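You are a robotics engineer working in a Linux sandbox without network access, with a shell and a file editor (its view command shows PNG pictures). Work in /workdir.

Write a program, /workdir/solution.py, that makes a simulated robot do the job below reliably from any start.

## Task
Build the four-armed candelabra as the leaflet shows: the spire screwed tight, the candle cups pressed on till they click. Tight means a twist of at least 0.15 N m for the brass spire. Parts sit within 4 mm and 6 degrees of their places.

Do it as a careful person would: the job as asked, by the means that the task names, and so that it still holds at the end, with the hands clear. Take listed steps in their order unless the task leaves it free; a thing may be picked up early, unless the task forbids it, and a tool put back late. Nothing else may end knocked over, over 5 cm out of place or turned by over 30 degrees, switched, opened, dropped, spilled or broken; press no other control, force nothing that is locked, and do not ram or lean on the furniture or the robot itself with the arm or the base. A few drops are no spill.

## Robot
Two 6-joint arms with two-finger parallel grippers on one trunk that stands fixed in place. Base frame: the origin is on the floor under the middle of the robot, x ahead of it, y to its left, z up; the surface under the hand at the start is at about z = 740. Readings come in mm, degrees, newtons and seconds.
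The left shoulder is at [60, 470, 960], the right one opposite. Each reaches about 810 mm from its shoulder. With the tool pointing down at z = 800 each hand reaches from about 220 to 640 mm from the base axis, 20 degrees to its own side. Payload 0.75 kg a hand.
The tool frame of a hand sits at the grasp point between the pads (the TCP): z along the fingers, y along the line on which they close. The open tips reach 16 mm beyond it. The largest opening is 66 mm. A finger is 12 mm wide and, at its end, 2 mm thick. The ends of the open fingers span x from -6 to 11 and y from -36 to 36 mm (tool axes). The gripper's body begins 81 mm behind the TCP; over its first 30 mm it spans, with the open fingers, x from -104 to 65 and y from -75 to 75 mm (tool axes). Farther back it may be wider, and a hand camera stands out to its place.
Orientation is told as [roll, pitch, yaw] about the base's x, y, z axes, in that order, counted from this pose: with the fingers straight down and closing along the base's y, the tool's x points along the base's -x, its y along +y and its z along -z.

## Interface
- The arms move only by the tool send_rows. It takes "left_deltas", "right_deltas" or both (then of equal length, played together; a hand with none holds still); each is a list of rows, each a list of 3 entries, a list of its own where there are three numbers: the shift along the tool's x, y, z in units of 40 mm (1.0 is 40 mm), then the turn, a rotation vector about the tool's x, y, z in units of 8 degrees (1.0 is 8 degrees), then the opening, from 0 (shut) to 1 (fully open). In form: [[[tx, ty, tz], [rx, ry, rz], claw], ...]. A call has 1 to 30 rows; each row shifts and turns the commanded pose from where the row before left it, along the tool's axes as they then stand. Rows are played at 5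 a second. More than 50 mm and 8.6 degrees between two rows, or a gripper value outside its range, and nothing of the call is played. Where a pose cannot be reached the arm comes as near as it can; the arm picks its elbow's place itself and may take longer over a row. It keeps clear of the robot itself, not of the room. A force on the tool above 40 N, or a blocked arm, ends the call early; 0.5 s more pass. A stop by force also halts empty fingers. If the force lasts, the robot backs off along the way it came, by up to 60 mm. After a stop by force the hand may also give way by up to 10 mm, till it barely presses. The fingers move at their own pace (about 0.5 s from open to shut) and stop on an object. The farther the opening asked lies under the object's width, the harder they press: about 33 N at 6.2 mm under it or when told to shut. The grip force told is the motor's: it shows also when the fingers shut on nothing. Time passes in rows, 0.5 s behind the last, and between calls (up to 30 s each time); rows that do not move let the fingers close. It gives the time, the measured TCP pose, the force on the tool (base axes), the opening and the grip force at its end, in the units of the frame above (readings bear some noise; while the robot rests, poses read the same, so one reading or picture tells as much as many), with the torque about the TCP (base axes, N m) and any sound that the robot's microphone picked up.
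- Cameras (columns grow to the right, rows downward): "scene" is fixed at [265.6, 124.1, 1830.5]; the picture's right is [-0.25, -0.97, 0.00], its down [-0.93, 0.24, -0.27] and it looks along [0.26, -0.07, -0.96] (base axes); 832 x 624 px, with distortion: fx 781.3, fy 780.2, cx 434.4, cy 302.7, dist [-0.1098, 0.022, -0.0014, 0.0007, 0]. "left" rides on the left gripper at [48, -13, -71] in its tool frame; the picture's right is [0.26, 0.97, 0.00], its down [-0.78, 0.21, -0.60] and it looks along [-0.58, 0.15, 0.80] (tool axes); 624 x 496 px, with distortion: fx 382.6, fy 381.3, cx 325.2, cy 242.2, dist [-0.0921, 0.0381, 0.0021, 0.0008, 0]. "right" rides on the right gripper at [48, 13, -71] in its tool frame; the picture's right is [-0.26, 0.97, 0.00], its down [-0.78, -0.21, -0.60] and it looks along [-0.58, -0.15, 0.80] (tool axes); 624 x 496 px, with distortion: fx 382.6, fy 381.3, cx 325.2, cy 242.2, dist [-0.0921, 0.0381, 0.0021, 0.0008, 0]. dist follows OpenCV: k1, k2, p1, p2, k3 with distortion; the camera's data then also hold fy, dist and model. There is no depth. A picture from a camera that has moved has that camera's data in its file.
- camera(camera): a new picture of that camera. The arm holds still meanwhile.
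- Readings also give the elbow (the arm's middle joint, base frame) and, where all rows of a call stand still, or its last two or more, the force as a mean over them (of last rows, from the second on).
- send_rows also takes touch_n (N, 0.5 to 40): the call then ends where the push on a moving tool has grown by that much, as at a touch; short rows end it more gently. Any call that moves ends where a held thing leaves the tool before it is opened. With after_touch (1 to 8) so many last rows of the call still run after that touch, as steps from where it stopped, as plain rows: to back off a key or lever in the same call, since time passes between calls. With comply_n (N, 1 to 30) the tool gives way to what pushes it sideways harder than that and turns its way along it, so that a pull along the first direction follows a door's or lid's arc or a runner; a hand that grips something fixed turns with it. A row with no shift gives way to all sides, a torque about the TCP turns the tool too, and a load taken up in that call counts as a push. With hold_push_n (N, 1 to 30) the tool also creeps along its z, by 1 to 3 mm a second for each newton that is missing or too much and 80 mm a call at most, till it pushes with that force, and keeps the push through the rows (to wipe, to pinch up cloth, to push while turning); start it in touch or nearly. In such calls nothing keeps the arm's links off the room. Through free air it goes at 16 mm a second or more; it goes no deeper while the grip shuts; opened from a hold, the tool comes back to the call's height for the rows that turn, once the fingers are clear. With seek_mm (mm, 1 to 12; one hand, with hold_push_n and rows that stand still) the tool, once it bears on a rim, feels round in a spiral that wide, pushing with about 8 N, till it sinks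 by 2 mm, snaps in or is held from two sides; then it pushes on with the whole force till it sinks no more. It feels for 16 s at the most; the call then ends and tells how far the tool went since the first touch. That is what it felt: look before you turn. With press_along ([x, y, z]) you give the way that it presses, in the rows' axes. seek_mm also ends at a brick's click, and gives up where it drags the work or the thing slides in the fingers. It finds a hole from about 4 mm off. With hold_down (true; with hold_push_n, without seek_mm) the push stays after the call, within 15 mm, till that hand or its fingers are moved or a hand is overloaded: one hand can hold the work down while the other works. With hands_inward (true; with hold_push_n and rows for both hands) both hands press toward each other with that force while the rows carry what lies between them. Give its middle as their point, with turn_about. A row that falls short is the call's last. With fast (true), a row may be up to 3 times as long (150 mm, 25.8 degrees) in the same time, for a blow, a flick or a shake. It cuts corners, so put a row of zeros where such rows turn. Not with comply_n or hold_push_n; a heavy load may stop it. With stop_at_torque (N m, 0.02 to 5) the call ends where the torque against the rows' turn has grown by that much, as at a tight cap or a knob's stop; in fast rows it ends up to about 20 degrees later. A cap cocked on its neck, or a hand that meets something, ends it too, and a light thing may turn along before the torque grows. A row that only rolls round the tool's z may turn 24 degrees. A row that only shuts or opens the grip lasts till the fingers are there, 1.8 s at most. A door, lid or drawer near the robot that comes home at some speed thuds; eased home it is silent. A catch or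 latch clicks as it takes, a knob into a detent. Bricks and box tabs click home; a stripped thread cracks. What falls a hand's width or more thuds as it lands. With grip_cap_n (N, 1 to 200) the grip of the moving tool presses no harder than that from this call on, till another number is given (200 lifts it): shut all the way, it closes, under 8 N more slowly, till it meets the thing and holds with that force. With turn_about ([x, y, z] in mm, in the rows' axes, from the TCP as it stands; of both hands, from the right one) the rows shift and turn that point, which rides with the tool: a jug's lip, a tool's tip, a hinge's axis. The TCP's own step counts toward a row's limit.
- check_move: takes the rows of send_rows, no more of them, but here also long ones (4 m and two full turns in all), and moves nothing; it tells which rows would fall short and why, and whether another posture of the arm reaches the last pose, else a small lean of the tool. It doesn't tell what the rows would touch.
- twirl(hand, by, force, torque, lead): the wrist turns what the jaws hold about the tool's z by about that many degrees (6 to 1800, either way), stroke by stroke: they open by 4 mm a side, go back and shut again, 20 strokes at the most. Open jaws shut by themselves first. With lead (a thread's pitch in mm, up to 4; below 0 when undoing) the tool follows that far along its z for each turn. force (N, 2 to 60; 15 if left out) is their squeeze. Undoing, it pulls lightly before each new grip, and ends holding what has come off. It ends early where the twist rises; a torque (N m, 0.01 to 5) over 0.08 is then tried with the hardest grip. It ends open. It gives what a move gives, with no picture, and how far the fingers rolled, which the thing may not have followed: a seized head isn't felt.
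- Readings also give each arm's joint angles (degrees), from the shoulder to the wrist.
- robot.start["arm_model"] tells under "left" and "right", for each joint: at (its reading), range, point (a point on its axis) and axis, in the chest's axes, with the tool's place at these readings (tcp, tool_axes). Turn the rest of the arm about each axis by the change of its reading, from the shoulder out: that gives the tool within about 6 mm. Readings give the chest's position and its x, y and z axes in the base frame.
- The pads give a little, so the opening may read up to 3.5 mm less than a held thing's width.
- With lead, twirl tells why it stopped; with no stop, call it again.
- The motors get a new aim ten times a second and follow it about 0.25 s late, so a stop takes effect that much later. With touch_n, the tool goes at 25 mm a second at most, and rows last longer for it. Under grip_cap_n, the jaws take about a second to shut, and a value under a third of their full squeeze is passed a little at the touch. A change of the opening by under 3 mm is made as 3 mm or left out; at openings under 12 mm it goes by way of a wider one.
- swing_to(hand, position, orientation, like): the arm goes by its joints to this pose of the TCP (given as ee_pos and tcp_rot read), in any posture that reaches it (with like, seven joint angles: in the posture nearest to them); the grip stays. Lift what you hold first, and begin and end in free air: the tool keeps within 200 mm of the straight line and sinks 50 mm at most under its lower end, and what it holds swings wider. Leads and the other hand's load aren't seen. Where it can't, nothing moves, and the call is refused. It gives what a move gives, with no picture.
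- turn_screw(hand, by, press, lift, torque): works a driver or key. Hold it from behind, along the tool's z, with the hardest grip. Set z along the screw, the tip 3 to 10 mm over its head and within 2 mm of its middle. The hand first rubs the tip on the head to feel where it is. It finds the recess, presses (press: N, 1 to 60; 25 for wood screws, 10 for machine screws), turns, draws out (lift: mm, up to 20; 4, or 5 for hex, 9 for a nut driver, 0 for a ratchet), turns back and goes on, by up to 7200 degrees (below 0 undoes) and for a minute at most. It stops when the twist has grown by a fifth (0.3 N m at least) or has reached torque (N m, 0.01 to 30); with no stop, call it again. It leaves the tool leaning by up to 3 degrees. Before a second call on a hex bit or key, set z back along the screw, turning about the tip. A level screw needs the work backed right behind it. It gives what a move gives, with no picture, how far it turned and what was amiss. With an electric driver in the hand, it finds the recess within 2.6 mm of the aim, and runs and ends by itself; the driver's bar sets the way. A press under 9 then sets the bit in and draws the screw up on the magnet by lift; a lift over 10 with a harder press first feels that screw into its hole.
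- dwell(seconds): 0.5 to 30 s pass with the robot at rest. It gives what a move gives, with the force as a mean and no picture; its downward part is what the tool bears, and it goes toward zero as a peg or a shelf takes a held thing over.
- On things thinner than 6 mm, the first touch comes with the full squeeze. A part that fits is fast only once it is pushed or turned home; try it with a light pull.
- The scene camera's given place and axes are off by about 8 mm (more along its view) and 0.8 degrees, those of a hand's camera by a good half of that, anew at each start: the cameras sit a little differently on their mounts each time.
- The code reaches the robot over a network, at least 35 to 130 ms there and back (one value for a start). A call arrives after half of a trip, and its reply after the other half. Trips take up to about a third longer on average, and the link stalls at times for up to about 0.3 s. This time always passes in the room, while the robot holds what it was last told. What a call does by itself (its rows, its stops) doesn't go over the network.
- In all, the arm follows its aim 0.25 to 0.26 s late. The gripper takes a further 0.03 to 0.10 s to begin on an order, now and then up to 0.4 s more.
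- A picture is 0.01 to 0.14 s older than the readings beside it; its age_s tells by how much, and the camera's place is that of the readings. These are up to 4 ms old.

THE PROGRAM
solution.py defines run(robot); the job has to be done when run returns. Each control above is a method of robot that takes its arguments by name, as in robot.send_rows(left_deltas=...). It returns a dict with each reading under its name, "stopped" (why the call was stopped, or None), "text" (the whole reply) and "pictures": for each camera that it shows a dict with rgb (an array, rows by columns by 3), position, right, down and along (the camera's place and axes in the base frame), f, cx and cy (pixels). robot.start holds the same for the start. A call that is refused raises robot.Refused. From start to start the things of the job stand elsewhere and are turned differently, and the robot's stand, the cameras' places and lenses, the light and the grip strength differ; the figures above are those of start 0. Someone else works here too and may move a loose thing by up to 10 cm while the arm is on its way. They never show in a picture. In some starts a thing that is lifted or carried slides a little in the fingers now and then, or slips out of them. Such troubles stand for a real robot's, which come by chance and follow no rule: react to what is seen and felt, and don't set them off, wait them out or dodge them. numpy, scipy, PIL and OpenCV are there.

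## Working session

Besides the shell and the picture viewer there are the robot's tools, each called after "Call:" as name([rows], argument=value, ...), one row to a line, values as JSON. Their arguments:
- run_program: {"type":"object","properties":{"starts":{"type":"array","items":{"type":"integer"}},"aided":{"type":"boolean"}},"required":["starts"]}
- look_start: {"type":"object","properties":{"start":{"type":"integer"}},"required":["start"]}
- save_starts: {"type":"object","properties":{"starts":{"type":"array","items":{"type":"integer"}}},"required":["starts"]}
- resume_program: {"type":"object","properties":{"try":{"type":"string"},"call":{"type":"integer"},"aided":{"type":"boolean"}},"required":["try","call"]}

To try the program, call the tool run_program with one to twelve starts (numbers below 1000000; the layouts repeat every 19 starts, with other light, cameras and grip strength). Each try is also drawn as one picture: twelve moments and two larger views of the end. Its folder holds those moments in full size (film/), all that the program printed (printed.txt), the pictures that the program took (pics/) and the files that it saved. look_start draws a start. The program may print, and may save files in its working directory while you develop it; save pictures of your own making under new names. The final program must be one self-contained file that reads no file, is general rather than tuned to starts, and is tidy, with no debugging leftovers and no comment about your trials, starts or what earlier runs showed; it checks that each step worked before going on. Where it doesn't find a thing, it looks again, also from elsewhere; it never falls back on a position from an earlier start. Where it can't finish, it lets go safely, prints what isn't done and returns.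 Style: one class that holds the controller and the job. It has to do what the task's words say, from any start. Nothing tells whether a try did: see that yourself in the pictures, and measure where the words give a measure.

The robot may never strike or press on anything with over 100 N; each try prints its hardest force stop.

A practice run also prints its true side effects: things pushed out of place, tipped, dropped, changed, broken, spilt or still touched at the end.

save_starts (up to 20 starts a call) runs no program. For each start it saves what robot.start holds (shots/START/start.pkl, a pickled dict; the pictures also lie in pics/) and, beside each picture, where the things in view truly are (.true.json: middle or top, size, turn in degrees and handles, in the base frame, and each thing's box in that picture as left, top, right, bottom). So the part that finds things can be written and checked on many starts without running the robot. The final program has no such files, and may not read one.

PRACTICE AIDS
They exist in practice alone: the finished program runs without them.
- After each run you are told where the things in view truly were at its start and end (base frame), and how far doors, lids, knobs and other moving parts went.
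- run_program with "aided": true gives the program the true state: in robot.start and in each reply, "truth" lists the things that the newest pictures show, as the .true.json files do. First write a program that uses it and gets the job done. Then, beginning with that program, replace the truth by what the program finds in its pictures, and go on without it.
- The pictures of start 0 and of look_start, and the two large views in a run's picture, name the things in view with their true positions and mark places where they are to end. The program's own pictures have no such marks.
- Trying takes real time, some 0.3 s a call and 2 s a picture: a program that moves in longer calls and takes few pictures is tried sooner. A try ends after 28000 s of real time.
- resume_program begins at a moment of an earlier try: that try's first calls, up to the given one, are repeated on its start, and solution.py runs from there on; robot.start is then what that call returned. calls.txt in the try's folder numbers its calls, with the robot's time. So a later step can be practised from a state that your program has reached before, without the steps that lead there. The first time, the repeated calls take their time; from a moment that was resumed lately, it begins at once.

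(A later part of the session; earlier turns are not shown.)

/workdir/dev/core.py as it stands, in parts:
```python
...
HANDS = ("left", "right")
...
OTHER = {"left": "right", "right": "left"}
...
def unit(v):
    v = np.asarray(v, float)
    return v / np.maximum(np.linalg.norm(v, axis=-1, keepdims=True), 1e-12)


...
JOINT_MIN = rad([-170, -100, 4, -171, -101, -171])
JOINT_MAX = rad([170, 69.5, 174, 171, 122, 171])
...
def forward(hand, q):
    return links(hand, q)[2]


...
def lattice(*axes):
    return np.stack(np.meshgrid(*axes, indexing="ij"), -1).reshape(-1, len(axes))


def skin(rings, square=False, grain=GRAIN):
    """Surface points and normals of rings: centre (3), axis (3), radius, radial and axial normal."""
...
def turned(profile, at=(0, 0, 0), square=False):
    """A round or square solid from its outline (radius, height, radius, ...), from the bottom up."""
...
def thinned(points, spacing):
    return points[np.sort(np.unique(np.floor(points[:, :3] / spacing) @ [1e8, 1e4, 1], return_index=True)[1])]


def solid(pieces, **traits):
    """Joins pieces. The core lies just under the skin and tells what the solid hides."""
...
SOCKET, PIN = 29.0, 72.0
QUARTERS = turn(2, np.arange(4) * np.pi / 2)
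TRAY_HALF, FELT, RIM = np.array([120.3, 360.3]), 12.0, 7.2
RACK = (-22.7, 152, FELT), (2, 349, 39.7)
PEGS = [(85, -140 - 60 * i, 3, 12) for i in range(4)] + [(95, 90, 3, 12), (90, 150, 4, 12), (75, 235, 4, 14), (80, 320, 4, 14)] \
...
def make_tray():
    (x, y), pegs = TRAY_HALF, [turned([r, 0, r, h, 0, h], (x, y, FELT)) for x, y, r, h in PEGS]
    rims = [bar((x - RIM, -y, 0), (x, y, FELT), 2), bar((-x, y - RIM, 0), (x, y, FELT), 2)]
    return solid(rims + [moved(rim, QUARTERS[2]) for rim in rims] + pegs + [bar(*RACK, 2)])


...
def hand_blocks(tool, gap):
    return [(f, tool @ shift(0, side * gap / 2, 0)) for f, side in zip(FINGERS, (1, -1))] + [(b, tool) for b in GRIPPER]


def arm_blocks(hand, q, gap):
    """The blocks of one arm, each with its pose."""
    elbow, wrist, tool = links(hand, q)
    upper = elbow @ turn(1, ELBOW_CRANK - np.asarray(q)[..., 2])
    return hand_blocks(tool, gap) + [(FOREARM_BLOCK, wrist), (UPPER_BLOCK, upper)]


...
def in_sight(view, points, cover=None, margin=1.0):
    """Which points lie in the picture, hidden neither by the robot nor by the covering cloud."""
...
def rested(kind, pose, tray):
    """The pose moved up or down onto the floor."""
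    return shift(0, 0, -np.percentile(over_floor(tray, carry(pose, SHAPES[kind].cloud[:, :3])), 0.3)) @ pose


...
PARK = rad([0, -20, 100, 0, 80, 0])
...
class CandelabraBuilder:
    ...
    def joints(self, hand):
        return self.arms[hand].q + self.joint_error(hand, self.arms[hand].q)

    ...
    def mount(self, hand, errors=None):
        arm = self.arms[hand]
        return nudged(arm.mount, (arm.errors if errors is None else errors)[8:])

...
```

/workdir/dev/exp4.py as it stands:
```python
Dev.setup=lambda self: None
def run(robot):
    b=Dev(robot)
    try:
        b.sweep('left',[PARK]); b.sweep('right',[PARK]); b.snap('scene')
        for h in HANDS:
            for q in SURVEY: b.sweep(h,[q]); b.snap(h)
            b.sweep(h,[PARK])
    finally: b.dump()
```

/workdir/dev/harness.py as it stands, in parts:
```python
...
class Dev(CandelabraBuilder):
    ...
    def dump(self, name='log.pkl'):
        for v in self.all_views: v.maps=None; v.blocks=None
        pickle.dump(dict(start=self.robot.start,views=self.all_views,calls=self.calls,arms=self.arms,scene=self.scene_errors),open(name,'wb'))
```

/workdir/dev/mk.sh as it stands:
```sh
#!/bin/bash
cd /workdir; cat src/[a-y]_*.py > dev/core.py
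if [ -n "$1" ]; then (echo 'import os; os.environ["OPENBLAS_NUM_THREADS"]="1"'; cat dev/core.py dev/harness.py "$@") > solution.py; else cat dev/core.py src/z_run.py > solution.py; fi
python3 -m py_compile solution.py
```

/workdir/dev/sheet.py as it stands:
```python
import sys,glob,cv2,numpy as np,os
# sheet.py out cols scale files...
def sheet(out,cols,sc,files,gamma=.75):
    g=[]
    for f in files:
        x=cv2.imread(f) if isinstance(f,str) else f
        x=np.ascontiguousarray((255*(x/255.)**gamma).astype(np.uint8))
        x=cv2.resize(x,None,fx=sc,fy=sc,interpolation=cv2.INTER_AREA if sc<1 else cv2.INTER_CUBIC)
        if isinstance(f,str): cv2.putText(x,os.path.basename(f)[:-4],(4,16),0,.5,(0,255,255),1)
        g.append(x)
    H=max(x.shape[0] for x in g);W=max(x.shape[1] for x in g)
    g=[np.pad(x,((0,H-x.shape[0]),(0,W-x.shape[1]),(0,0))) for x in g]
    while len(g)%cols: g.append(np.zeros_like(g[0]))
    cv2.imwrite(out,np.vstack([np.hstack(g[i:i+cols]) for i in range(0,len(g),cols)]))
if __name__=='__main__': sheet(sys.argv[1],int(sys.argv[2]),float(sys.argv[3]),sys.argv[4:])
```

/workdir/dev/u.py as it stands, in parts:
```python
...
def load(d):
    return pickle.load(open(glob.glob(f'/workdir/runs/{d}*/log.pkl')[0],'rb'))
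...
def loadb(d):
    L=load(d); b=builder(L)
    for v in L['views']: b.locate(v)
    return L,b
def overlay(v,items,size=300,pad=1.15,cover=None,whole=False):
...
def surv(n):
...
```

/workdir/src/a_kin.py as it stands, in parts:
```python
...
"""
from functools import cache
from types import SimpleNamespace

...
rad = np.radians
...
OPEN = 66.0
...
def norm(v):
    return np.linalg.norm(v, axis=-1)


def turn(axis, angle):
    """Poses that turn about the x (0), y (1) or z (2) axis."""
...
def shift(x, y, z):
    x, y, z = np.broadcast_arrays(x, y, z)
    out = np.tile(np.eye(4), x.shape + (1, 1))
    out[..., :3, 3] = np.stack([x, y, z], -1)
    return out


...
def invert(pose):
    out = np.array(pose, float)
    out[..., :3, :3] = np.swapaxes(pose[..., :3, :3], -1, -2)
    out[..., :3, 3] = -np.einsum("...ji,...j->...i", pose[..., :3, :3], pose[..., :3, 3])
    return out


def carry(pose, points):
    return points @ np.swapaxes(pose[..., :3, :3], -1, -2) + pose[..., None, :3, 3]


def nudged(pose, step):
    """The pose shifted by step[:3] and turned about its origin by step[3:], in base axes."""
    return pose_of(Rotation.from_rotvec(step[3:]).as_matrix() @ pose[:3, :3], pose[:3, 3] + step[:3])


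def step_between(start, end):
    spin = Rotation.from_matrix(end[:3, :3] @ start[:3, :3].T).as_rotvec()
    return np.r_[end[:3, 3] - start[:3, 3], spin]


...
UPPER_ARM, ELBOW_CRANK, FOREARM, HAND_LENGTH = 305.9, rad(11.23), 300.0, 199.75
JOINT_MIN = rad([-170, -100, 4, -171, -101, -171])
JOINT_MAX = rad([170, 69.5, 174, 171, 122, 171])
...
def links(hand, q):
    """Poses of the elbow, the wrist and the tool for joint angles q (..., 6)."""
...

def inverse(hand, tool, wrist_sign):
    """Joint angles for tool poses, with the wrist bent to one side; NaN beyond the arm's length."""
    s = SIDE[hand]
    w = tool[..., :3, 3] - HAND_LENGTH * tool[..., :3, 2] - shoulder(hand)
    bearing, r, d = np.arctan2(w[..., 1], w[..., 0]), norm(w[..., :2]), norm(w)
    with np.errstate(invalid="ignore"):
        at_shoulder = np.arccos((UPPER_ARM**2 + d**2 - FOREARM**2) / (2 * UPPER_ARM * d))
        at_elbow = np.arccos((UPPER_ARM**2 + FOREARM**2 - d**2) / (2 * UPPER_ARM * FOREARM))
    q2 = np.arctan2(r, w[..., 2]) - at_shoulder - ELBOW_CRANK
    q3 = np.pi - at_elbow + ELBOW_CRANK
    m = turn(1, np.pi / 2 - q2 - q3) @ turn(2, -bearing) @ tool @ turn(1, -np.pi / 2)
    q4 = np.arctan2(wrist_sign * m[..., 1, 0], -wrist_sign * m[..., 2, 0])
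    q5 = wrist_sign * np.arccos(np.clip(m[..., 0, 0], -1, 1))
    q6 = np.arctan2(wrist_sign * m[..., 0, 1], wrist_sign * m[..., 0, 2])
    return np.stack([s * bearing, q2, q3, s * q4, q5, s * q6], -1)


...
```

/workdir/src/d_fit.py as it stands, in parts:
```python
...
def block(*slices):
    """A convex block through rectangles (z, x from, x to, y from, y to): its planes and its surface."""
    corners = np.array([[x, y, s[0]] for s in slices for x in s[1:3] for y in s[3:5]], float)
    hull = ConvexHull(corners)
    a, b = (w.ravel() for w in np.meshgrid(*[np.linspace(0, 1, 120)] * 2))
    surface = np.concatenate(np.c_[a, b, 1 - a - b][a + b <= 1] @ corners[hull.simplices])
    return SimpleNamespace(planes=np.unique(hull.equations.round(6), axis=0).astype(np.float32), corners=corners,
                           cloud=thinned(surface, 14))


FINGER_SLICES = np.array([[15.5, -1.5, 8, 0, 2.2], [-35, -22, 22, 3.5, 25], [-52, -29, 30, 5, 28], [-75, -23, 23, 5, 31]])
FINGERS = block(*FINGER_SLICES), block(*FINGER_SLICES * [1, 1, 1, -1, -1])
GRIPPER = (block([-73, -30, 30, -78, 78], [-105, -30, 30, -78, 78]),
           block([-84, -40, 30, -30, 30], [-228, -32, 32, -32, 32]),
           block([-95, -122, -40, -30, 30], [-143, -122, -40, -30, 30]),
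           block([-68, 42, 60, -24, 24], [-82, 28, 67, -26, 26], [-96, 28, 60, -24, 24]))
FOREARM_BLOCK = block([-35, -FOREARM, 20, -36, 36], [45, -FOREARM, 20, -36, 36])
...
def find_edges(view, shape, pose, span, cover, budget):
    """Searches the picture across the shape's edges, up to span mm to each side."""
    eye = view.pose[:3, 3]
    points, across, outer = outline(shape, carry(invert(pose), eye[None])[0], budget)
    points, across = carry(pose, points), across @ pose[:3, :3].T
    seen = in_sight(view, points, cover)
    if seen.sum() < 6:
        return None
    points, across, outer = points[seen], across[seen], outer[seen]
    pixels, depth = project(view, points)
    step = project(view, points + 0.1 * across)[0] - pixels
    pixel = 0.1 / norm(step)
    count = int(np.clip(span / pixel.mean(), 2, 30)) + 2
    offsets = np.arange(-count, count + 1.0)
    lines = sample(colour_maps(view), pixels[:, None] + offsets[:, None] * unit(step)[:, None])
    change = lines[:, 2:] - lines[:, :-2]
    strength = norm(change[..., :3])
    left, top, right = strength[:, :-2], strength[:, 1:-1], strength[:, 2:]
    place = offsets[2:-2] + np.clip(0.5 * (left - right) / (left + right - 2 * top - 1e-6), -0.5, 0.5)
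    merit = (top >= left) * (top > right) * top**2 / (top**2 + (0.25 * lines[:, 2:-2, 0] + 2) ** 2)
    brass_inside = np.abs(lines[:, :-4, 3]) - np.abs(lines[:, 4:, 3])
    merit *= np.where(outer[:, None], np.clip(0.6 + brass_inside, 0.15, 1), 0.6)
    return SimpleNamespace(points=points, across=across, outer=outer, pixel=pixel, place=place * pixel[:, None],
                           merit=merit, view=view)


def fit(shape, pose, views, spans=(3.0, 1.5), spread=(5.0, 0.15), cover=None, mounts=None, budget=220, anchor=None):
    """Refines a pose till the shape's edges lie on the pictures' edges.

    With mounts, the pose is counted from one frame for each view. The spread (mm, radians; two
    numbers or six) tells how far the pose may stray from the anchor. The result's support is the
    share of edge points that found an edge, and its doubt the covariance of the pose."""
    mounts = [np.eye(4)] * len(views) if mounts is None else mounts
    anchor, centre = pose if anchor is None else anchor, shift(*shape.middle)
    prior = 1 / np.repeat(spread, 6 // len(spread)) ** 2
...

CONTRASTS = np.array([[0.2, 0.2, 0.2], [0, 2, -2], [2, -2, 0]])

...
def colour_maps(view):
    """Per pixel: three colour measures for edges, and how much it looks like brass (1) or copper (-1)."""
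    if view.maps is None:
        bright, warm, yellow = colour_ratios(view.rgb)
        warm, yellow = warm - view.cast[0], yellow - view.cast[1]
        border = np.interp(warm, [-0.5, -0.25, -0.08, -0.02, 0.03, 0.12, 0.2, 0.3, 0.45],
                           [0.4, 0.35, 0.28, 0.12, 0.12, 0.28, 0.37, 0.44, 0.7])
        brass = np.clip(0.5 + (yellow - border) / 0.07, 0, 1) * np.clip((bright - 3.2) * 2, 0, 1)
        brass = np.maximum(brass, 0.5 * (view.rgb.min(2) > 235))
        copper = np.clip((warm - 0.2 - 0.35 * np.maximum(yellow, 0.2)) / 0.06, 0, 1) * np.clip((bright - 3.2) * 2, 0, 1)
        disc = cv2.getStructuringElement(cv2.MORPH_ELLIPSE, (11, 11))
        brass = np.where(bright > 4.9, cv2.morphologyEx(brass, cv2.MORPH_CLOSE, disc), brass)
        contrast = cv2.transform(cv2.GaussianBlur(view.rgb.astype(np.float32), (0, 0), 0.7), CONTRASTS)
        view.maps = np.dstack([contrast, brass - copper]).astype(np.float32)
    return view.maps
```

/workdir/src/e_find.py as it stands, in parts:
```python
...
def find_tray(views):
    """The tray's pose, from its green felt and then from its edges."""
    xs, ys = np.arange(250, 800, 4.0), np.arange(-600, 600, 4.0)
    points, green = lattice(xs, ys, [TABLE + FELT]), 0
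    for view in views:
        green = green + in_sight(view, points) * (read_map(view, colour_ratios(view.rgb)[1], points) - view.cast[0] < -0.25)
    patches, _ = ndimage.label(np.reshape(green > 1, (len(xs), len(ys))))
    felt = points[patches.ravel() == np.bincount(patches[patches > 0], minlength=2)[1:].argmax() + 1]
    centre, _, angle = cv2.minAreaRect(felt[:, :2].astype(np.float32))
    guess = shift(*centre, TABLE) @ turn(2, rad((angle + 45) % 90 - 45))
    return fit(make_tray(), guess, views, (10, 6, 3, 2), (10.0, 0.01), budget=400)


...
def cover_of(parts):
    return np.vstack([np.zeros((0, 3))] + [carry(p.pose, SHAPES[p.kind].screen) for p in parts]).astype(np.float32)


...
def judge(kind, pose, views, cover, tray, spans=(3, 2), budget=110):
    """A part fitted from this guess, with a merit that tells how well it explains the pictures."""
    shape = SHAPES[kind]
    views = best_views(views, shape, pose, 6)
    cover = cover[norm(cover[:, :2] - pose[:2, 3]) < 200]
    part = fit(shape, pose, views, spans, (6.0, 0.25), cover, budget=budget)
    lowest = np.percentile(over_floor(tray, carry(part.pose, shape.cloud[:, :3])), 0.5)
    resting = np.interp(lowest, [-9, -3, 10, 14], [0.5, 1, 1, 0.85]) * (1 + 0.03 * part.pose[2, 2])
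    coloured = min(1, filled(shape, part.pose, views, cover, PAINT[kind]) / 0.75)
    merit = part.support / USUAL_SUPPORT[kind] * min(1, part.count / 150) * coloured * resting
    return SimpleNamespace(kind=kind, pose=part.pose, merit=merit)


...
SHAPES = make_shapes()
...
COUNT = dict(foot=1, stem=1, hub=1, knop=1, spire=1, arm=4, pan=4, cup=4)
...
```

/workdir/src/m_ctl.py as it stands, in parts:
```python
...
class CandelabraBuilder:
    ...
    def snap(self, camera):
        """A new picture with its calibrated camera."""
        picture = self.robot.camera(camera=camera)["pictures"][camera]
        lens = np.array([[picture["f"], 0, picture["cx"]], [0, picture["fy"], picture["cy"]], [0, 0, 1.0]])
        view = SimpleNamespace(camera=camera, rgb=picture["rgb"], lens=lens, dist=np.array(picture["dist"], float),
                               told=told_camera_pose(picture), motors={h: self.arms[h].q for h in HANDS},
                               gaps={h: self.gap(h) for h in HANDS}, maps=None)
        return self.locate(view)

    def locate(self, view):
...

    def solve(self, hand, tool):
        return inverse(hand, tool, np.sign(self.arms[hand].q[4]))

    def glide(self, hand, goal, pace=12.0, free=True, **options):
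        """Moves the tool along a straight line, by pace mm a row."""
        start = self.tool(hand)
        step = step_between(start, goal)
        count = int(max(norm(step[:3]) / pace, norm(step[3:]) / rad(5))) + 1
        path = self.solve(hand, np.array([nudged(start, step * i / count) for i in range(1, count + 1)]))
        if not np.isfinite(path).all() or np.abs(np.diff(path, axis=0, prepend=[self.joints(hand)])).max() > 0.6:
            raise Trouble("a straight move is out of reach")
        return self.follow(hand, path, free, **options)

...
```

```bash
cd /workdir && python3 - <<'E'
s=open('src/d_fit.py').read()
a=s.index("def fit("); b=s.index("CONTRASTS =")
s=s[:a]+'''def belief(shape, pose, spread, pivot=None):
    """A shape's likely pose, and how far it may be off (mm, radians) along and about the pivot's axes."""
    pivot = pose @ shift(*shape.middle) if pivot is None else pivot
    return SimpleNamespace(shape=shape, pose=pose, pivot=pivot, on_pivot=invert(pivot) @ pose, motion=np.eye(4),
                           spread=np.repeat(spread, 6 // len(spread)), support=0.0, count=0, views=[])


def fit(beliefs, views, spans, cover, slacks=None, budget=220):
    """Refines the poses till the shapes' edges lie on the pictures' edges.

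    Each camera may be out of place by its slack. Each belief gets its support, the share of its
    edge points that found an edge, and its doubt, the covariance of its motion. Returns the first."""
    views, first_view = [copy(v) for v in views], 6 * len(beliefs)
    prior = 1 / np.concatenate([b.spread for b in beliefs] + [np.repeat(slacks or [0.2] * len(views), 3)]) ** 2
    offsets, stiffness = np.zeros((len(views), 3)), np.diag(prior)
    for span in spans:
        found = []
        for i, b in enumerate(beliefs):
            screen = np.vstack([cover] + [carry(o.pose, o.shape.screen) for o in beliefs if o is not b]).astype(np.float32)
            for j, view in enumerate(views):
                edges = find_edges(view, b.shape, b.pose, span, screen, budget)
                if edges:
                    across, arm = edges.across @ b.pivot[:3, :3], carry(invert(b.pivot), edges.points) - b.motion[:3, 3]
                    edges.lever, edges.owner = np.zeros((len(arm), len(prior))), np.full(len(arm), i)
                    edges.lever[:, 6 * i:6 * i + 6] = np.c_[across, np.cross(arm, across)]
                    edges.lever[:, first_view + 3 * j:first_view + 3 * j + 3] = -edges.across
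                    found.append(edges)
        if not found:
            break
        width = max(e.place.shape[1] for e in found)
        place, merit = (np.vstack([np.pad(getattr(e, key), ((0, 0), (0, width - e.place.shape[1]))) for e in found])
                        for key in ("place", "merit"))
        pixel, lever, owner = (np.concatenate([getattr(e, key) for e in found]) for key in ("pixel", "lever", "owner"))
        strayed = np.concatenate([step_between(np.eye(4), b.motion) for b in beliefs] + [offsets.ravel()])
        rows, step, noise = np.arange(len(pixel)), np.zeros(len(prior)), np.hypot(0.6 * pixel, 0.2)
        for leeway in span * np.array([0.6, 0.4, 0.3, 0.2, 0.12, 0.06, 0]):
            miss = place - (lever @ step)[:, None]
            chance = merit / (1 + (miss / np.hypot(noise, leeway)[:, None]) ** 2 / 2) ** 2
            best = chance.argmax(1)
            weight = chance[rows, best] / (8 * noise**2)
            stiffness = lever.T @ (lever * weight[:, None]) + np.diag(prior)
            step = np.linalg.solve(stiffness, lever.T @ (weight * place[rows, best]) - prior * strayed)
        for i, b in enumerate(beliefs):
            b.motion, b.count = nudged(b.motion, step[6 * i:6 * i + 6]), np.sum(owner == i)
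            b.pose, b.support = b.pivot @ b.motion @ b.on_pivot, chance[owner == i].max(1).sum() / max(b.count, 1)
        for view, offset, more in zip(views, offsets, step[first_view:].reshape(-1, 3)):
            offset += more
            view.pose = shift(*more) @ view.pose
    for i, b in enumerate(beliefs):
        b.doubt, b.views = np.linalg.inv(stiffness)[6 * i:6 * i + 6, 6 * i:6 * i + 6], views
    return beliefs[0]


'''+s[b:]
s=s.replace('''    if view.maps is None:
''','''    if not view.maps:
''').replace("        view.maps = np.dstack([contrast, brass - copper]).astype(np.float32)\n    return view.maps","        view.maps.append(np.dstack([contrast, brass - copper]).astype(np.float32))\n    return view.maps[0]")
s=s.replace('''    return SimpleNamespace(points=points, across=across, outer=outer, pixel=pixel, place=place * pixel[:, None],
                           merit=merit, view=view)''','''    return SimpleNamespace(points=points, across=across, pixel=pixel, place=place * pixel[:, None], merit=merit)''')
s=s.replace('''    return SimpleNamespace(planes=np.unique(hull.equations.round(6), axis=0).astype(np.float32), corners=corners,
                           cloud=thinned(surface, 14))''','''    return SimpleNamespace(planes=np.unique(hull.equations.round(6), axis=0).astype(np.float32), corners=corners,
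                           surface=np.vstack([corners, surface]))''')
open('src/d_fit.py','w').write(s)
s=open('src/e_find.py').read()
s=s.replace("    return fit(make_tray(), guess, views, (10, 6, 3, 2), (10.0, 0.01), budget=400)","    return fit([belief(make_tray(), guess, (10.0, 0.01))], views, (10, 6, 3, 2), cover_of([]), budget=400).pose")
s=s.replace("    part = fit(shape, pose, views, spans, (6.0, 0.25), cover, budget=budget)\n","    part = fit([belief(shape, pose, (6.0, 0.25))], views, spans, cover, budget=budget)\n")
open('src/e_find.py','w').write(s)
s=open('src/a_kin.py').read()
s=s.replace("from functools import cache\n","from copy import copy\nfrom functools import cache\n")
s=s.replace('''def inverse(hand, tool, wrist_sign):
    """Joint angles for tool poses, with the wrist bent to one side; NaN beyond the arm's length."""''','''def inverse(hand, tool):
    """Joint angles for tool poses, with the wrist bent forward; NaN beyond the arm's length."""''')
s=s.replace('''    q4 = np.arctan2(wrist_sign * m[..., 1, 0], -wrist_sign * m[..., 2, 0])
    q5 = wrist_sign * np.arccos(np.clip(m[..., 0, 0], -1, 1))
    q6 = np.arctan2(wrist_sign * m[..., 0, 1], wrist_sign * m[..., 0, 2])
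''','''    q4, q6 = np.arctan2(m[..., 1, 0], -m[..., 2, 0]), np.arctan2(m[..., 0, 1], m[..., 0, 2])
    q5 = np.arccos(np.clip(m[..., 0, 0], -1, 1))
''')
s=s.replace("JOINT_MIN = rad([-170, -100, 4, -171, -101, -171])","JOINT_MIN = rad([-170, -100, 16, -171, 8, -171])")
open('src/a_kin.py','w').write(s)
s=open('src/m_ctl.py').read()
s=s.replace("maps=None)","maps=[])").replace('''    def solve(self, hand, tool):
        return inverse(hand, tool, np.sign(self.arms[hand].q[4]))

''','').replace("self.solve(hand, ","inverse(hand, ")
open('src/m_ctl.py','w').write(s)
s=open('dev/u.py').read()
s=s.replace("    for v in L['views']: b.locate(v)\n","    for v in L['views']: v.maps=[]; b.locate(v)\n")
open('dev/u.py','w').write(s)
E
cat > src/f_room.py <<'E'


# ---------------------------------------------------------------- room to move

FAR, FIELD_CELL = 30.0, 1.5
PEG = solid([turned([4, 0, 4, 13, 0, 13])])
STAND = [((-400, -900, 0), (205, 900, 800)), ((-400, -360, 0), (100, 360, 2000)),
         ((-50, 360, 0), (170, 580, 1000)), ((-50, -580, 0), (170, -360, 1000))]


def distance_to_shape(shape, pose, points):
    if not hasattr(shape, "field"):
        shape.corner = shape.skin[:, :3].min(0) - FAR - 2
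        cells = np.rint((shape.skin[:, :3] - shape.corner) / FIELD_CELL).astype(int)
        empty = np.ones(cells.max(0) + int(FAR / FIELD_CELL) + 2, bool)
        empty[tuple(cells.T)] = False
        shape.field = np.minimum(ndimage.distance_transform_edt(empty, FIELD_CELL), FAR).astype(np.float32)
    cells = np.rint((carry(invert(pose), points) - shape.corner) / FIELD_CELL).astype(int)
    return shape.field.ravel()[np.ravel_multi_index(np.moveaxis(cells, -1, 0), shape.field.shape, mode="clip")]


def distance_to_box(frame, low, high, points):
    local = carry(invert(frame), points)
    beyond = np.maximum(low - local, local - high)
    return norm(np.maximum(beyond, 0)) + np.minimum(beyond.max(-1), 0)


def distances(room, points):
    """How far points lie from the room's boxes, shapes and robot blocks; FAR at the most."""
    flat = points.reshape(-1, 3)
    out, (x, y, z) = np.full(len(flat), FAR), flat.T.copy()
    lowest, highest = flat.min(0), flat.max(0)
    for low, high, measure in room:
        if (low < highest).all() and (high > lowest).all():
            near = np.flatnonzero((z < high[2]) & (z > low[2]) & (x > low[0]) & (x < high[0]) & (y > low[1]) & (y < high[1]))
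            if len(near):
                out[near] = np.minimum(out[near], measure(flat[near]))
    return out.reshape(points.shape[:-1])


def obstacle(corners, measure):
    return corners.min(0) - FAR, corners.max(0) + FAR, measure


def shape_obstacle(shape, pose):
    return obstacle(carry(pose, shape.cloud[:, :3]), partial(distance_to_shape, shape, pose))


def box_obstacle(frame, low, high):
    return obstacle(carry(frame, lattice(*zip(low, high))), partial(distance_to_box, frame, np.array(low), np.array(high)))


def block_obstacle(shape, pose):
    def measure(points):
        return (carry(invert(pose), points) @ shape.planes[:, :3].T + shape.planes[:, 3]).max(1) - 8
    return obstacle(carry(pose, shape.corners), measure)


def furniture(tray, leaflet):
    boxes = [(tray, (-900, -1500, -300), (900, 1500, 0)), (tray, (*-TRAY_HALF, 0), (*TRAY_HALF, FELT)), (tray, *RACK),
             (leaflet @ turn(1, rad(30)), (-2, -228, -10), (150, 228, 305))] + [(np.eye(4), *box) for box in STAND]
    return [box_obstacle(*box) for box in boxes] + [shape_obstacle(PEG, tray @ shift(x, y, FELT)) for x, y, _, _ in PEGS]


def hand_probes(tip_spacing, spacing):
    """Points on the shut hand: place, how each follows the opening, and the room that it needs."""
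    finger = FINGERS[0].surface
    finger = np.vstack([thinned(finger[finger[:, 2] > -6], tip_spacing), thinned(finger[finger[:, 2] <= -6], spacing / 2)])
    body = thinned(np.vstack([b.surface for b in GRIPPER]), spacing)
    need = np.interp(finger[:, 2], [-60, -10, 10], [6, 2.5, 0.7])
    return np.vstack([np.c_[finger * [1, side, 1], np.full(len(finger), side / 2), need] for side in (1, -1)]
                     + [np.c_[body, np.tile([0, 9], (len(body), 1))]])


HAND_PROBES, COARSE_PROBES = hand_probes(3.5, 17), hand_probes(9, 24)
FOREARM_PROBES = thinned(FOREARM_BLOCK.surface[FOREARM_BLOCK.surface[:, 0] > -220], 26)


def hand_points(tool, gap, probes=HAND_PROBES):
    return carry(tool, probes[:, :3] + np.outer(probes[:, 3], [0, gap, 0]))


def spare_room(room, hand, q, gap, probes=HAND_PROBES, load=None):
    """By how much an arm, and the points that it carries, have more room than they need, at each posture."""
    _, wrist, tool = links(hand, q)
    points = [hand_points(tool, gap, probes), carry(wrist, FOREARM_PROBES)] + ([] if load is None else [carry(tool, load)])
    need = np.r_[probes[:, 4], np.full(len(FOREARM_PROBES), 12), np.zeros(0 if load is None else len(load))]
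    return (distances(room, np.concatenate(points, -2)) - need).min(-1)


# ---------------------------------------------------------------- grasps

# Where a part may be taken: a place on an upright axis, the width there, the headings and a merit.
EVERY_WAY = range(0, 360, 15)
GRIP_SITES = dict(
    foot=[((0, 0, 150), 7, [0], 0), ((0, 0, 110), 7, [0], -0.2)],
    stem=[((0, 0, 27), 37.4, [0], 0), ((0, 0, 58), 20, [0], -0.8)],
    hub=[((0, 0, 33), 24.8, [0, 22, 45, 68], 0), ((0, 0, 25), 24.8, [45], 0), ((SOCKET, 0, 17), 18.8, range(0, 360, 30), -0.8)],
    knop=[((0, 0, 17), 28.6, [0], 0)],
    spire=[((0, 0, 8), 22.4, [0], 0), ((0, 0, 12), 22.4, [0], 0), ((0, 0, 26.5), 18.6, [0], -0.1)],
    arm=[((0, 0, 7), 13, EVERY_WAY, 0), ((0, 0, 15), 13, EVERY_WAY, 0), ((PIN, 0, 14), 13.6, EVERY_WAY, -0.1)],
    pan=[((0, 0, 8.7), 48.2, [0], 0)],
    cup=[((0, 0, 21), 25, [0], 0), ((0, 0, 29), 25, [0], 0), ((0, 0, 3), 17.6, [0], -0.8)])
PAD_MIDDLE = 3.0


def pinch(points, tool, opening):
    """Where fingers that close from this opening meet the points: the width, its middle and both contact patches."""
    x, y, z = carry(invert(tool), points).T
    low, high, slant = (np.interp(z, FINGER_SLICES[::-1, 0], FINGER_SLICES[::-1, i]) for i in (1, 2, 3))
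    between = (z < 15.5) & (x > low) & (x < high) & (np.abs(y) - slant < opening / 2)
    if not between.any():
        return 0, 0, []
    x, y, z, slant = x[between], y[between], z[between], slant[between]
    ends = [np.max(side * y - slant) for side in (1, -1)]
    return sum(ends), (ends[0] - ends[1]) / 2, [np.c_[x, z][side * y - slant > end - 0.6] for side, end in zip((1, -1), ends)]


@cache
def grasps(kind):
    """The ways to hold a part: the tool's pose on it, the width, the opening beforehand and a merit."""
    shape, found = SHAPES[kind], []
    points, back = thinned(shape.skin, 1.3)[:, :3], shift(0, 0, -np.arange(0, 40, 8.0))
    for place, width, headings, merit in GRIP_SITES[kind]:
        near = points[norm(points - place) < 50]
        for heading, tilt, roll, depth in lattice(headings, range(0, 170, 10), [0, 180], [2, 6, 9, 12]):
            tool = shift(*place) @ turn(2, rad(heading)) @ turn(1, np.pi + rad(tilt)) @ turn(2, rad(roll))
            tool = tool @ shift(-PAD_MIDDLE, 0, -depth)
            gap, middle, patches = pinch(near, tool, width + 12)
            if abs(middle) > 0.7 or not width - 3.5 < gap < width + 7:
                continue
            contact = np.vstack(patches)
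            if norm(patches[0].mean(0) - patches[1].mean(0)) > 3 or not -14 < contact[:, 1].mean() < 13:
                continue
            for opening in np.minimum(gap + np.array([16, 11]), OPEN):
                if distance_to_shape(shape, np.eye(4), hand_points(tool @ back, opening, COARSE_PROBES)).min() > 2.9:
                    shallow = np.interp(contact[:, 1].mean(), [-14, -4, 6, 9, 12], [0.5, 0, 0, 0.25, 1.2])
                    found.append((tool, gap, opening, merit + 0.1 * min(norm(contact.std(0)), 4) - shallow + (opening - gap) / 25))
                    break
    return SimpleNamespace(**dict(zip(("tools", "widths", "openings", "merits"), map(np.array, zip(*found)))))


def symmetries(kind):
    return turn(2, np.arange(0, 2 * np.pi - 1e-6, 2 * np.pi / (SHAPES[kind].folds or 36)))
E
sed -i 's/from functools import cache$/from functools import cache, partial/' src/a_kin.py; sed -i 's/v.maps=None; v.blocks=None/v.maps=[]; v.blocks=None/' dev/harness.py; dev/mk.sh dev/exp4.py; python3 - <<'E'
import sys,time; t=time.time(); sys.path.insert(0,'dev')
from u import *
print(time.time()-t,len(HAND_PROBES),len(COARSE_PROBES),len(FOREARM_PROBES))
for k in COUNT:
    t=time.time(); g=grasps(k); tilt=np.degrees(np.arccos(-g.tools[:,2,2])).round()
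    print(k,round(time.time()-t,1),len(g.tools),g.widths.min(),g.widths.max(),sorted(set(tilt.astype(int).tolist())),g.merits.min(),g.merits.max())
E
python3 -c "
import pickle; s=pickle.load(open('shots/0/start.pkl','rb')); print([j['range'] for j in s['arm_model']['left']['joints']])"
```

```text
0.7648830413818359 852 395 124
foot 0.3 198 5.613861386138613 7.0 [0, 10, 20, 30, 40, 50, 60, 70, 80, 90, 100, 110, 120, 130] -0.14383275704070353 1.04
stem 0.1 229 24.01090241451317 36.87020441756078 [0, 10, 20, 30, 40, 50, 60, 70, 80, 90, 100, 110, 120, 130, 140, 150, 160] -1.1728183204564528 0.9859067813860195
hub 0.8 407 16.9528011098498 24.77902099933686 [0, 10, 20, 30, 40, 50, 60, 70, 80, 90, 100, 110, 120, 130, 140, 150, 160] -1.218024253559607 0.8366018720198385
knop 0.1 136 26.47560209387877 27.99944881332171 [0, 10, 20, 30, 40, 50, 60, 70, 80, 90, 100, 110, 120, 130, 140, 150, 160] -0.334703921778181 0.9095915379450767
spire 0.1 393 16.527882437791405 22.359737195706714 [0, 10, 20, 30, 40, 50, 60, 70, 80, 90, 100, 110, 120, 130, 140, 150, 160] -0.49249781428289596 1.04
arm 2.1 3545 11.118787585263906 18.25243999066297 [0, 10, 20, 30, 40, 50, 60, 70, 80, 90, 100, 110, 120, 130, 140, 150, 160] -0.5675876070583549 1.04
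pan 0.1 136 45.70095440156334 47.34950926162577 [0, 10, 20, 30, 40, 50, 60, 70, 80, 90, 100, 110, 120, 130, 140, 150, 160] -0.2568934386057288 1.0248237727442182
cup 0.1 334 15.747363876077667 29.965892062909433 [0, 10, 20, 30, 40, 50, 60, 70, 80, 90, 100, 110, 120, 130, 140, 150, 160] -1.1626233682203222 1.04Traceback (most recent call last):
  File "<string>", line 2, in <module>
    import pickle; s=pickle.load(open('shots/0/start.pkl','rb')); print([j['range'] for j in s['arm_model']['left']['joints']])
                                                                                             ~~~~~~~~~~~~~~~~~~~~~~^^^^^^^^^^
KeyError: 'joints'
```

```bash
cd /workdir && cat > src/n_plan.py <<'E'

    # ------------------------------------------------------------ planning

    def standing(self, *but):
        """The parts that stand or lie somewhere."""
        but += tuple(arm.held for arm in self.arms.values())
        return [p for p in self.parts if not any(p is b for b in but)]

    def room(self, *but):
        return self.furniture + [shape_obstacle(SHAPES[p.kind], p.pose) for p in self.standing(*but)]

    def other_arm(self, hand):
        """The other arm and what it holds, as obstacles."""
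        other = OTHER[hand]
        arm, blocks = self.arms[other], arm_blocks(other, self.joints(other), self.gap(other))
        held = [shape_obstacle(SHAPES[arm.held.kind], self.tool(other) @ arm.grip)] if arm.held else []
        return [block_obstacle(*b) for b in blocks] + held

    def ease(self, hand, q):
        """How well the arm works in these postures: about 0 if well, and minus infinity if not at all."""
        motors = q - self.arms[hand].errors[:6]
        margin = np.degrees(np.minimum(motors - JOINT_MIN, JOINT_MAX - motors))
        with np.errstate(invalid="ignore", over="ignore"):
            strain = np.sum([0, 0.5, 1, 0.5, 1, 0.5] * np.exp(-margin / [9, 4, 12, 9, 14, 9]), -1)
            return np.where(margin.min(-1) > 0, -strain, -np.inf)

    def options(self, hand, part, poses, purpose, rise, grips=None, bonus=0.0):
        """Rates taking or putting a part at each pose with each grasp, as yet without looking for obstacles."""
        grips = grips or grasps(part.kind)
        heights = ((invert(self.tray) @ poses)[:, None, 2:3] @ grips.tools)[:, :, 0]
        pose_index, grip_index = np.nonzero((heights[..., 2] < 0.2) & ((heights @ HAND_CORNERS.T).min(-1) > 0.5))
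        tools, score = poses[pose_index] @ grips.tools[grip_index], np.full(heights.shape[:2], -np.inf)
        score[pose_index, grip_index] = self.ease(hand, inverse(hand, tools)) - 1.5 * tools[:, 2, 1] ** 2
        if purpose == "fit" and part.kind == "spire":
            score[:, (grips.tools[:, 2, 2] > -0.98) | (grips.widths < 20)] = -np.inf
        return SimpleNamespace(hand=hand, part=part, poses=poses, purpose=purpose, rise=rise, grips=grips,
                               score=score + np.reshape(bonus, (-1, 1)), checked=np.zeros(score.shape, bool))

    def check(self, table, pose_index, grip_index, room):
        """Lowers the score of one option by how tight its way in and out is."""
        hand, grips = table.hand, table.grips
        tool = table.poses[pose_index] @ grips.tools[grip_index]
        up = shift(0, 0, np.linspace(0, table.rise, int(table.rise / 16) + 2)[1:]) @ tool
        q = inverse(hand, np.concatenate([tool @ shift(0, 0, -np.array([0, 8, 22, HOVER])), up]))
        ease, spare = self.ease(hand, q).min(), -1
        if ease > -np.inf and np.abs(np.diff(q[np.r_[3:-1:-1, 4:len(q)]], axis=0)).max() < 0.5:
            spare = spare_room(room, hand, q[:4], grips.openings[grip_index]).min()
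        if spare >= 0:
            spare = min(spare, spare_room(room, hand, q[4:], grips.widths[grip_index]).min())
        if spare >= 0 and table.purpose == "take":
            spare = min(spare, spare_room(room, hand, q[3:4], OPEN).min())
        loss = np.exp(-spare / 3) + 0.5 * (self.ease(hand, q[0]) - ease) if spare >= 0 else np.inf
        table.score[pose_index, grip_index] -= loss
        table.checked[pose_index, grip_index] = True

    def best_grip(self, tables, room, least=-np.inf):
        """The best grasp for all these tables together: its score, its index and the pose index in each table."""
        best = [t.score.max(0) for t in tables]
        while True:
            total = sum(best) + tables[0].grips.merits
            grip = total.argmax()
            if total[grip] <= least:
                return None
            poses = [t.score[:, grip].argmax() for t in tables]
            pending = [i for i, t in enumerate(tables) if not t.checked[poses[i], grip]]
            if not pending:
                return SimpleNamespace(score=total[grip], grip=grip, poses=poses, tables=tables)
            self.check(tables[pending[-1]], poses[pending[-1]], grip, room)
            best[pending[-1]][grip] = tables[pending[-1]].score[:, grip].max()

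    def free_spots(self, part):
        """Places on the table, within reach of both hands if there are any, where a part can wait."""
        spots = lattice(np.arange(270, 380, 25.0), np.arange(-400, 401, 20.0), [0])
        spots[:, 2] = self.floor_at(spots)
        others = [shape_obstacle(SHAPES[p.kind], p.pose) for p in self.standing(part)] + self.furniture[1:]
        ring = turn(2, np.arange(12) * np.pi / 6)[:, :3, 0] * SHAPES[part.kind].reach * 0.8
        probes = spots[:, None] + np.vstack([ring, [0, 0, 0]]) + [0, 0, 8]
        free = (distances(others, probes).min(1) > 14) & (norm(spots[:, :2] - self.site[:2, 3]) > 90 + SHAPES[part.kind].reach)
        chosen = []
        for side in (1, -1):
            mine = spots[free & (side * spots[:, 1] > 0)]
            for wish in ([290, 150 * side], [320, 290 * side]):
                chosen += [mine[norm(mine[:, :2] - wish).argmin()]] if len(mine) else []
        return np.unique(chosen, axis=0)

    def floor_at(self, points):
        return self.tray[2, 3] - (points[..., :2] - self.tray[:2, 3]) @ self.tray[:2, 2]

    def rests(self, part, fits):
        """Poses in which a part can be set down, and how well the job goes on from each."""
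        poses, worth, shape = [], [], SHAPES[part.kind]
        for spot in self.free_spots(part):
            for lean in RESTS[part.kind]:
                tilted = turn(0 if part.kind == "arm" else 1, rad(lean)) @ shift(*-shape.middle)
                turned_round = [rested(part.kind, shift(*spot) @ turn(2, yaw) @ tilted, self.tray) for yaw in rad(np.arange(0, 360, 20))]
                poses += turned_round
                if lean and part.kind != "arm":
                    worth += [-3.0] * len(turned_round)
                    continue
                for i, pose in enumerate(turned_round):
                    if i and not shape.folds:
                        worth.append(worth[-1])
                        continue
                    takes = [self.options(t.hand, part, pose @ symmetries(part.kind), "take", LIFT) for t in fits]
                    worth.append(max(np.max(a.score.max(0) + b.score.max(0) + b.grips.merits) for a, b in zip(takes, fits)))
        return np.array(poses), np.maximum(np.minimum(worth, 0.5), -4) - 2.2

    def plan_move(self, part, goals, rise, room=None):
        """The best way to bring a part to one of the goals, or else nearer to that; None if there is none."""
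        room, best = room or self.room(part), None
        takes = [self.options(hand, part, part.pose @ symmetries(part.kind), "take", LIFT) for hand in HANDS]
        fits = [self.options(hand, part, goals, "fit", rise) for hand in HANDS] if len(goals) else []
        for take, put in zip(takes, fits):
            best = self.best_grip([take, put], room, best.score if best else -np.inf) or best
        if part.kind != "foot" and (not best or best.score < -1.8):
            for put in fits:
                for _ in range(3):
                    self.best_grip([put], room)
            poses, worth = self.rests(part, fits) if fits else self.rests(part, [self.options(h, part, self.site[None], "rest", LIFT) for h in HANDS])
            for take in takes:
                put = self.options(take.hand, part, poses, "rest", LIFT, bonus=worth)
                best = self.best_grip([take, put], room, best.score if best else -np.inf) or best
        return best

    def route(self, hand, goal):
        """Postures by which the arm gets to the goal with room to spare."""
        arm, start, room = self.arms[hand], self.joints(hand), self.room() + self.other_arm(hand)
        load = carry(arm.grip, thinned(SHAPES[arm.held.kind].cloud[:, :3], 7)) if arm.held else None
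        gap = self.gap(hand) if arm.held else arm.opening
        ends = forward(hand, np.array([start, goal]))
        spare_at_ends = spare_room(room, hand, np.array([start, goal]), gap, COARSE_PROBES, load)

        def passable(a, b, margin):
            count = int(np.abs(b - a) @ JOINT_LEVERS / 24) + 2
            q = np.linspace(a, b, count)
            tools = forward(hand, q)
            away = np.maximum(norm(tools[:, None, :3, 3] - ends[:, :3, 3]), 100 * norm(q[:, None] - [start, goal]))
            wanted = np.minimum(margin, (spare_at_ends - 1.5 + 0.2 * away).min(1))
            if arm.held and arm.held.kind == "foot" and np.any((tools @ arm.grip)[:, 2, 2] < np.cos(rad(16))):
                return False
            return all(np.all(spare_room(room, hand, q[k::4], gap, COARSE_PROBES, load) >= wanted[k::4]) for k in range(min(4, count)))

        raised = shift(0, 0, np.array([50, 110, 180, 250]))[:, None] @ ends
        across = [nudged(a, step_between(a, b) * share) for a, b in raised for share in (1 / 3, 2 / 3)]
        tucked = np.array([start, goal]) + rad([[0, -15, 0, 0, 0, 0], [0, -35, 10, 0, 0, 0]])[:, None]
        vias = np.vstack([inverse(hand, np.concatenate([*raised, across, ends @ shift(0, 0, -70)])), *tucked, PARK])
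        for margin, extra in ((16, 0), (12, 30), (5, 60)):
            scatter = np.linspace(start, goal, extra) + self.chance.normal(size=(extra, 6)) * rad([20, 20, 25, 30, 25, 30])
            nodes = np.vstack([vias, scatter])
            nodes = nodes[self.ease(hand, nodes) > -np.inf]
            nodes = np.vstack([start, goal, nodes[spare_room(room, hand, nodes, gap, COARSE_PROBES, load) > margin]])
            cost, clear = norm((nodes[:, None] - nodes) * JOINT_LEVERS) + 40, set()
            while True:
                before = sparse.csgraph.dijkstra(cost, indices=1, return_predecessors=True)[1]
                if before[0] < 0:
                    break
                path = [0]
                while path[-1] != 1:
                    path.append(before[path[-1]])
                for i, j in zip(path, path[1:]):
                    if (i, j) not in clear and not passable(nodes[i], nodes[j], margin):
                        cost[i, j] = cost[j, i] = 0
                        break
                    clear.add((i, j))
                else:
                    return nodes[path[1:]]
        return None

    def viewpoints(self, hand, points, taken=(), ranges=(170, 220, 290), heights=(12, 28, 45, 62), avoid=()):
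        """Postures, the best first, in which a hand's camera sees the points from another side than the taken views."""
        centre, arm = points.mean(0), self.arms[hand]
        bearing, height, distance, roll = lattice(rad(np.arange(0, 360, 15)), rad(heights), ranges,
                                                  rad([0, -35, 35, -70, 70, -110, 110, 180])).T
        aimed = shift(*centre) @ turn(2, bearing) @ turn(0, -np.pi / 2 - height) @ turn(2, roll) @ shift(0, 0, -distance)
        cameras = aimed @ turn(0, rad(-9))
        q = inverse(hand, cameras @ invert(self.mount(hand)))
        score = 0.5 * self.ease(hand, q) - distance / 200 - 0.1 * np.nan_to_num(norm(q - self.joints(hand)))
        for view in taken:
            score -= 2.5 * np.abs(aimed[:, :3, 2] @ unit(centre - view.pose[:3, 3])) ** 3
        room, cover, rated = self.room() + self.other_arm(hand) + list(avoid), cover_of(self.standing()), []
        cover = cover[norm(cover - centre) < 260]
        screens = self.screens + arm_blocks(OTHER[hand], self.joints(OTHER[hand]), self.gap(OTHER[hand]))
        order = np.argsort(-score)[:np.sum(score > -np.inf)]
        for batch in (order[i:i + 20] for i in range(0, len(order), 20)):
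            if len(rated) > 2 and score[batch[0]] < max(merit for merit, _ in rated):
                break
            for i in batch[spare_room(room, hand, q[batch], OPEN, COARSE_PROBES) > 14]:
                view = copy(self.sample_views[hand])
                view.pose, view.blocks = cameras[i], screens + hand_blocks(forward(hand, q[i]), OPEN)[:2]
                facing_eye = points + 6 * unit(cameras[i, :3, 3] - points)
                rated.append((score[i] - 4 * (1 - in_sight(view, facing_eye, cover).mean()), i))
        return [q[i] for _, i in sorted(rated, reverse=True)[:5]]
E
python3 - <<'E'
s=open('/workdir/src/f_room.py').read()
s=s.replace("FOREARM_PROBES =","""HAND_CORNERS = np.insert(np.vstack([carry(pose, b.corners) for b, pose in hand_blocks(np.eye(4), 20)]), 3, 1, axis=1)
FOREARM_PROBES =""")
s+='''

# The leans, in degrees, at which a part rests on a flat top.
RESTS = dict(stem=[0, 90, -90], hub=[0], knop=[0, 90, -90], spire=[0, 95, -95], arm=[90, -90], pan=[0], cup=[0, 78, -78])
HOVER, LIFT = 48.0, 40.0
JOINT_LEVERS = np.array([600.0, 600.0, 450.0, 200.0, 220.0, 120.0])

# How each part sits on its host, and how far it slides on.
SEATS = dict(stem=("foot", shift(0, 0, 33.5)[None], 151.5), hub=("foot", shift(0, 0, 99.5)[None], 85.5),
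             knop=("foot", shift(0, 0, 139.5)[None], 45.5), spire=("foot", shift(0, 0, 173.5)[None], 11.5),
             arm=("hub", QUARTERS @ shift(SOCKET, 0, 26.7), 22.0), pan=("arm", shift(PIN, 0, 24.6)[None], 20.8),
             cup=("arm", shift(PIN, 0, 34.6)[None], 10.8))
'''
open('/workdir/src/f_room.py','w').write(s)
E
cat > dev/p1.py <<'E'
from u import *
def world(n):
    L,b=surv(n); D,tr,lf=pickle.load(open(f'surv/{n}_det.pkl','rb'))
    b.tray,b.furniture=tr,furniture(tr,lf); b.parts=[SimpleNamespace(kind=k,pose=T,host=None) for k,T in D]; b.chance=np.random.default_rng(0)
    b.reply={h+'_finger_gap':66 for h in HANDS}; b.sample_views={v.camera:v for v in L['views']}
    for h in HANDS: b.arms[h].q=PARK.copy()
    return b
def tilt(T): return np.degrees(np.arccos(-T[2,2]))
if __name__=='__main__':
  site=eval(sys.argv[1])
  for n in map(int,sys.argv[2:]):
    b=world(n); b.site=shift(*site,b.floor_at(np.array(site,float)))@turn(2,rad(45)); s=f'{n}: '; t=time.time(); placed=[]
    for kind in ('foot','stem','hub','knop','spire')+('arm',)*4+('pan',)*4+('cup',)*4:
        if kind=='foot': seats=[(None,b.site)]; rise=30
        else:
            hk,S,L=SEATS[kind]; rise=L+10
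            seats=[(h,h.pose@x) for h in placed if h.kind==hk for x in S if not any(p.kind==kind and norm(p.pose[:3,3]-(h.pose@x)[:3,3])<5 for p in placed)]
        goals=np.concatenate([T@symmetries(kind) for h,T in seats])
        cand=[p for p in b.parts if p.kind==kind and not any(p is x for x in placed)]; s+=' '+kind[:2]+':'; part=None
        for step in range(4):
            plans=[(b.plan_move(p,goals,rise),p) for p in ([part] if part else cand)]; plans=[x for x in plans if x[0]]
            if not plans: s+='NONE'; part=part or cand[0]; part.pose=seats[0][1]; break
            m,part=max(plans,key=lambda x:x[0].score); put=m.tables[1]; g=put.grips.tools[m.grip]; T0=m.tables[0].poses[m.poses[0]]@g; part.pose=put.poses[m.poses[1]]
            s+=f'{put.hand[0].upper()}{tilt(T0)/10:.0f}{tilt(part.pose@g)/10:.0f}'+(f'({m.score:.0f})' if m.score<(-1.5 if put.purpose=='fit' else -4) else '')
            if put.purpose=='fit': break
            s+='>'
        placed.append(part)
    print(s,f'{time.time()-t:.0f}s',flush=True)
E
dev/mk.sh dev/exp4.py; (python3 dev/p1.py 320,0 19 20 21 & python3 dev/p1.py 320,0 30 33 35; wait)
```

```text
30:  fo:R66 st:L45(-5)>L27 hu:L55 kn:R55 sp:NONE ar:L17 ar:L27 ar:L53 ar:R210 pa:R11 pa:R11 pa:R22 pa:R22 cu:R17 cu:R22 cu:R44 cu:R44(-8)>R11(-5)>R11(-5)>R11(-5)> 39s
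19:  fo:L66 st:L66 hu:L55 kn:R33 sp:L32(-5)>L46>L11 ar:L47 ar:L44>L09 ar:L54 ar:NONE pa:R11 pa:R11 pa:R22 pa:R22 cu:R33 cu:R19 cu:R55 cu:R21(-5)>R26>R33 78s
33:  fo:R77 st:L34(-5)>L18 hu:L55 kn:R44 sp:R44(-7)>R64(-4)>R11 ar:L11 ar:L00 ar:L10>L00>L00>L00> ar:L22>R27 pa:R11 pa:R22 pa:R22 pa:R00(-6)>R00(-7)>R00(-7)>R00(-7)> cu:R16 cu:R08 cu:R11(-5)>R26>R33 cu:R42(-7)>R11(-5)>R11(-5)>R11(-5)> 75s
20:  fo:L66 st:L26 hu:L55 kn:R44 sp:R54(-5)>R22(-5)>R22(-5)>R22(-5)> ar:L11 ar:L22>L22>L22>L22> ar:L12>L22>L22>L22> ar:L22>L22>L22>L22> pa:R33 pa:R00>R00(-7)>R00(-7)>R00(-7)> pa:R00>R11(-7)>R11(-7)>R11(-7)> pa:R00>R00(-7)>R00(-7)>R00(-7)> cu:R26 cu:L42(-2) cu:R35>R22>R22>R22> cu:R21(-5)>R11(-5)>R11(-5)>R11(-5)> 76s
35:  fo:R66 st:L66 hu:L55 kn:R55 sp:R32(-6)>R22(-5)>R22(-5)>R22(-5)> ar:L27 ar:R53 ar:L44>L27 ar:L43(-8)>L22>L22>L22(-7)> pa:R11 pa:R22 pa:R33 pa:R33>R33(-7)>R33>R33(-7)> cu:R22 cu:R53 cu:R26 cu:R35>R55>R55>R55> 67s
21:  fo:R66 st:L66 hu:L65 kn:L11 sp:L10(-5)>L00(-5)>L00(-5)>L00(-5)> ar:L11 ar:L24 ar:L10>L22>L00>L00> ar:NONE pa:R11 pa:R22 pa:R33 pa:R00(-6)>R00(-7)>R00(-7)>R00(-7)> cu:R17 cu:R44 cu:R26 cu:L54(-2) 46s
```

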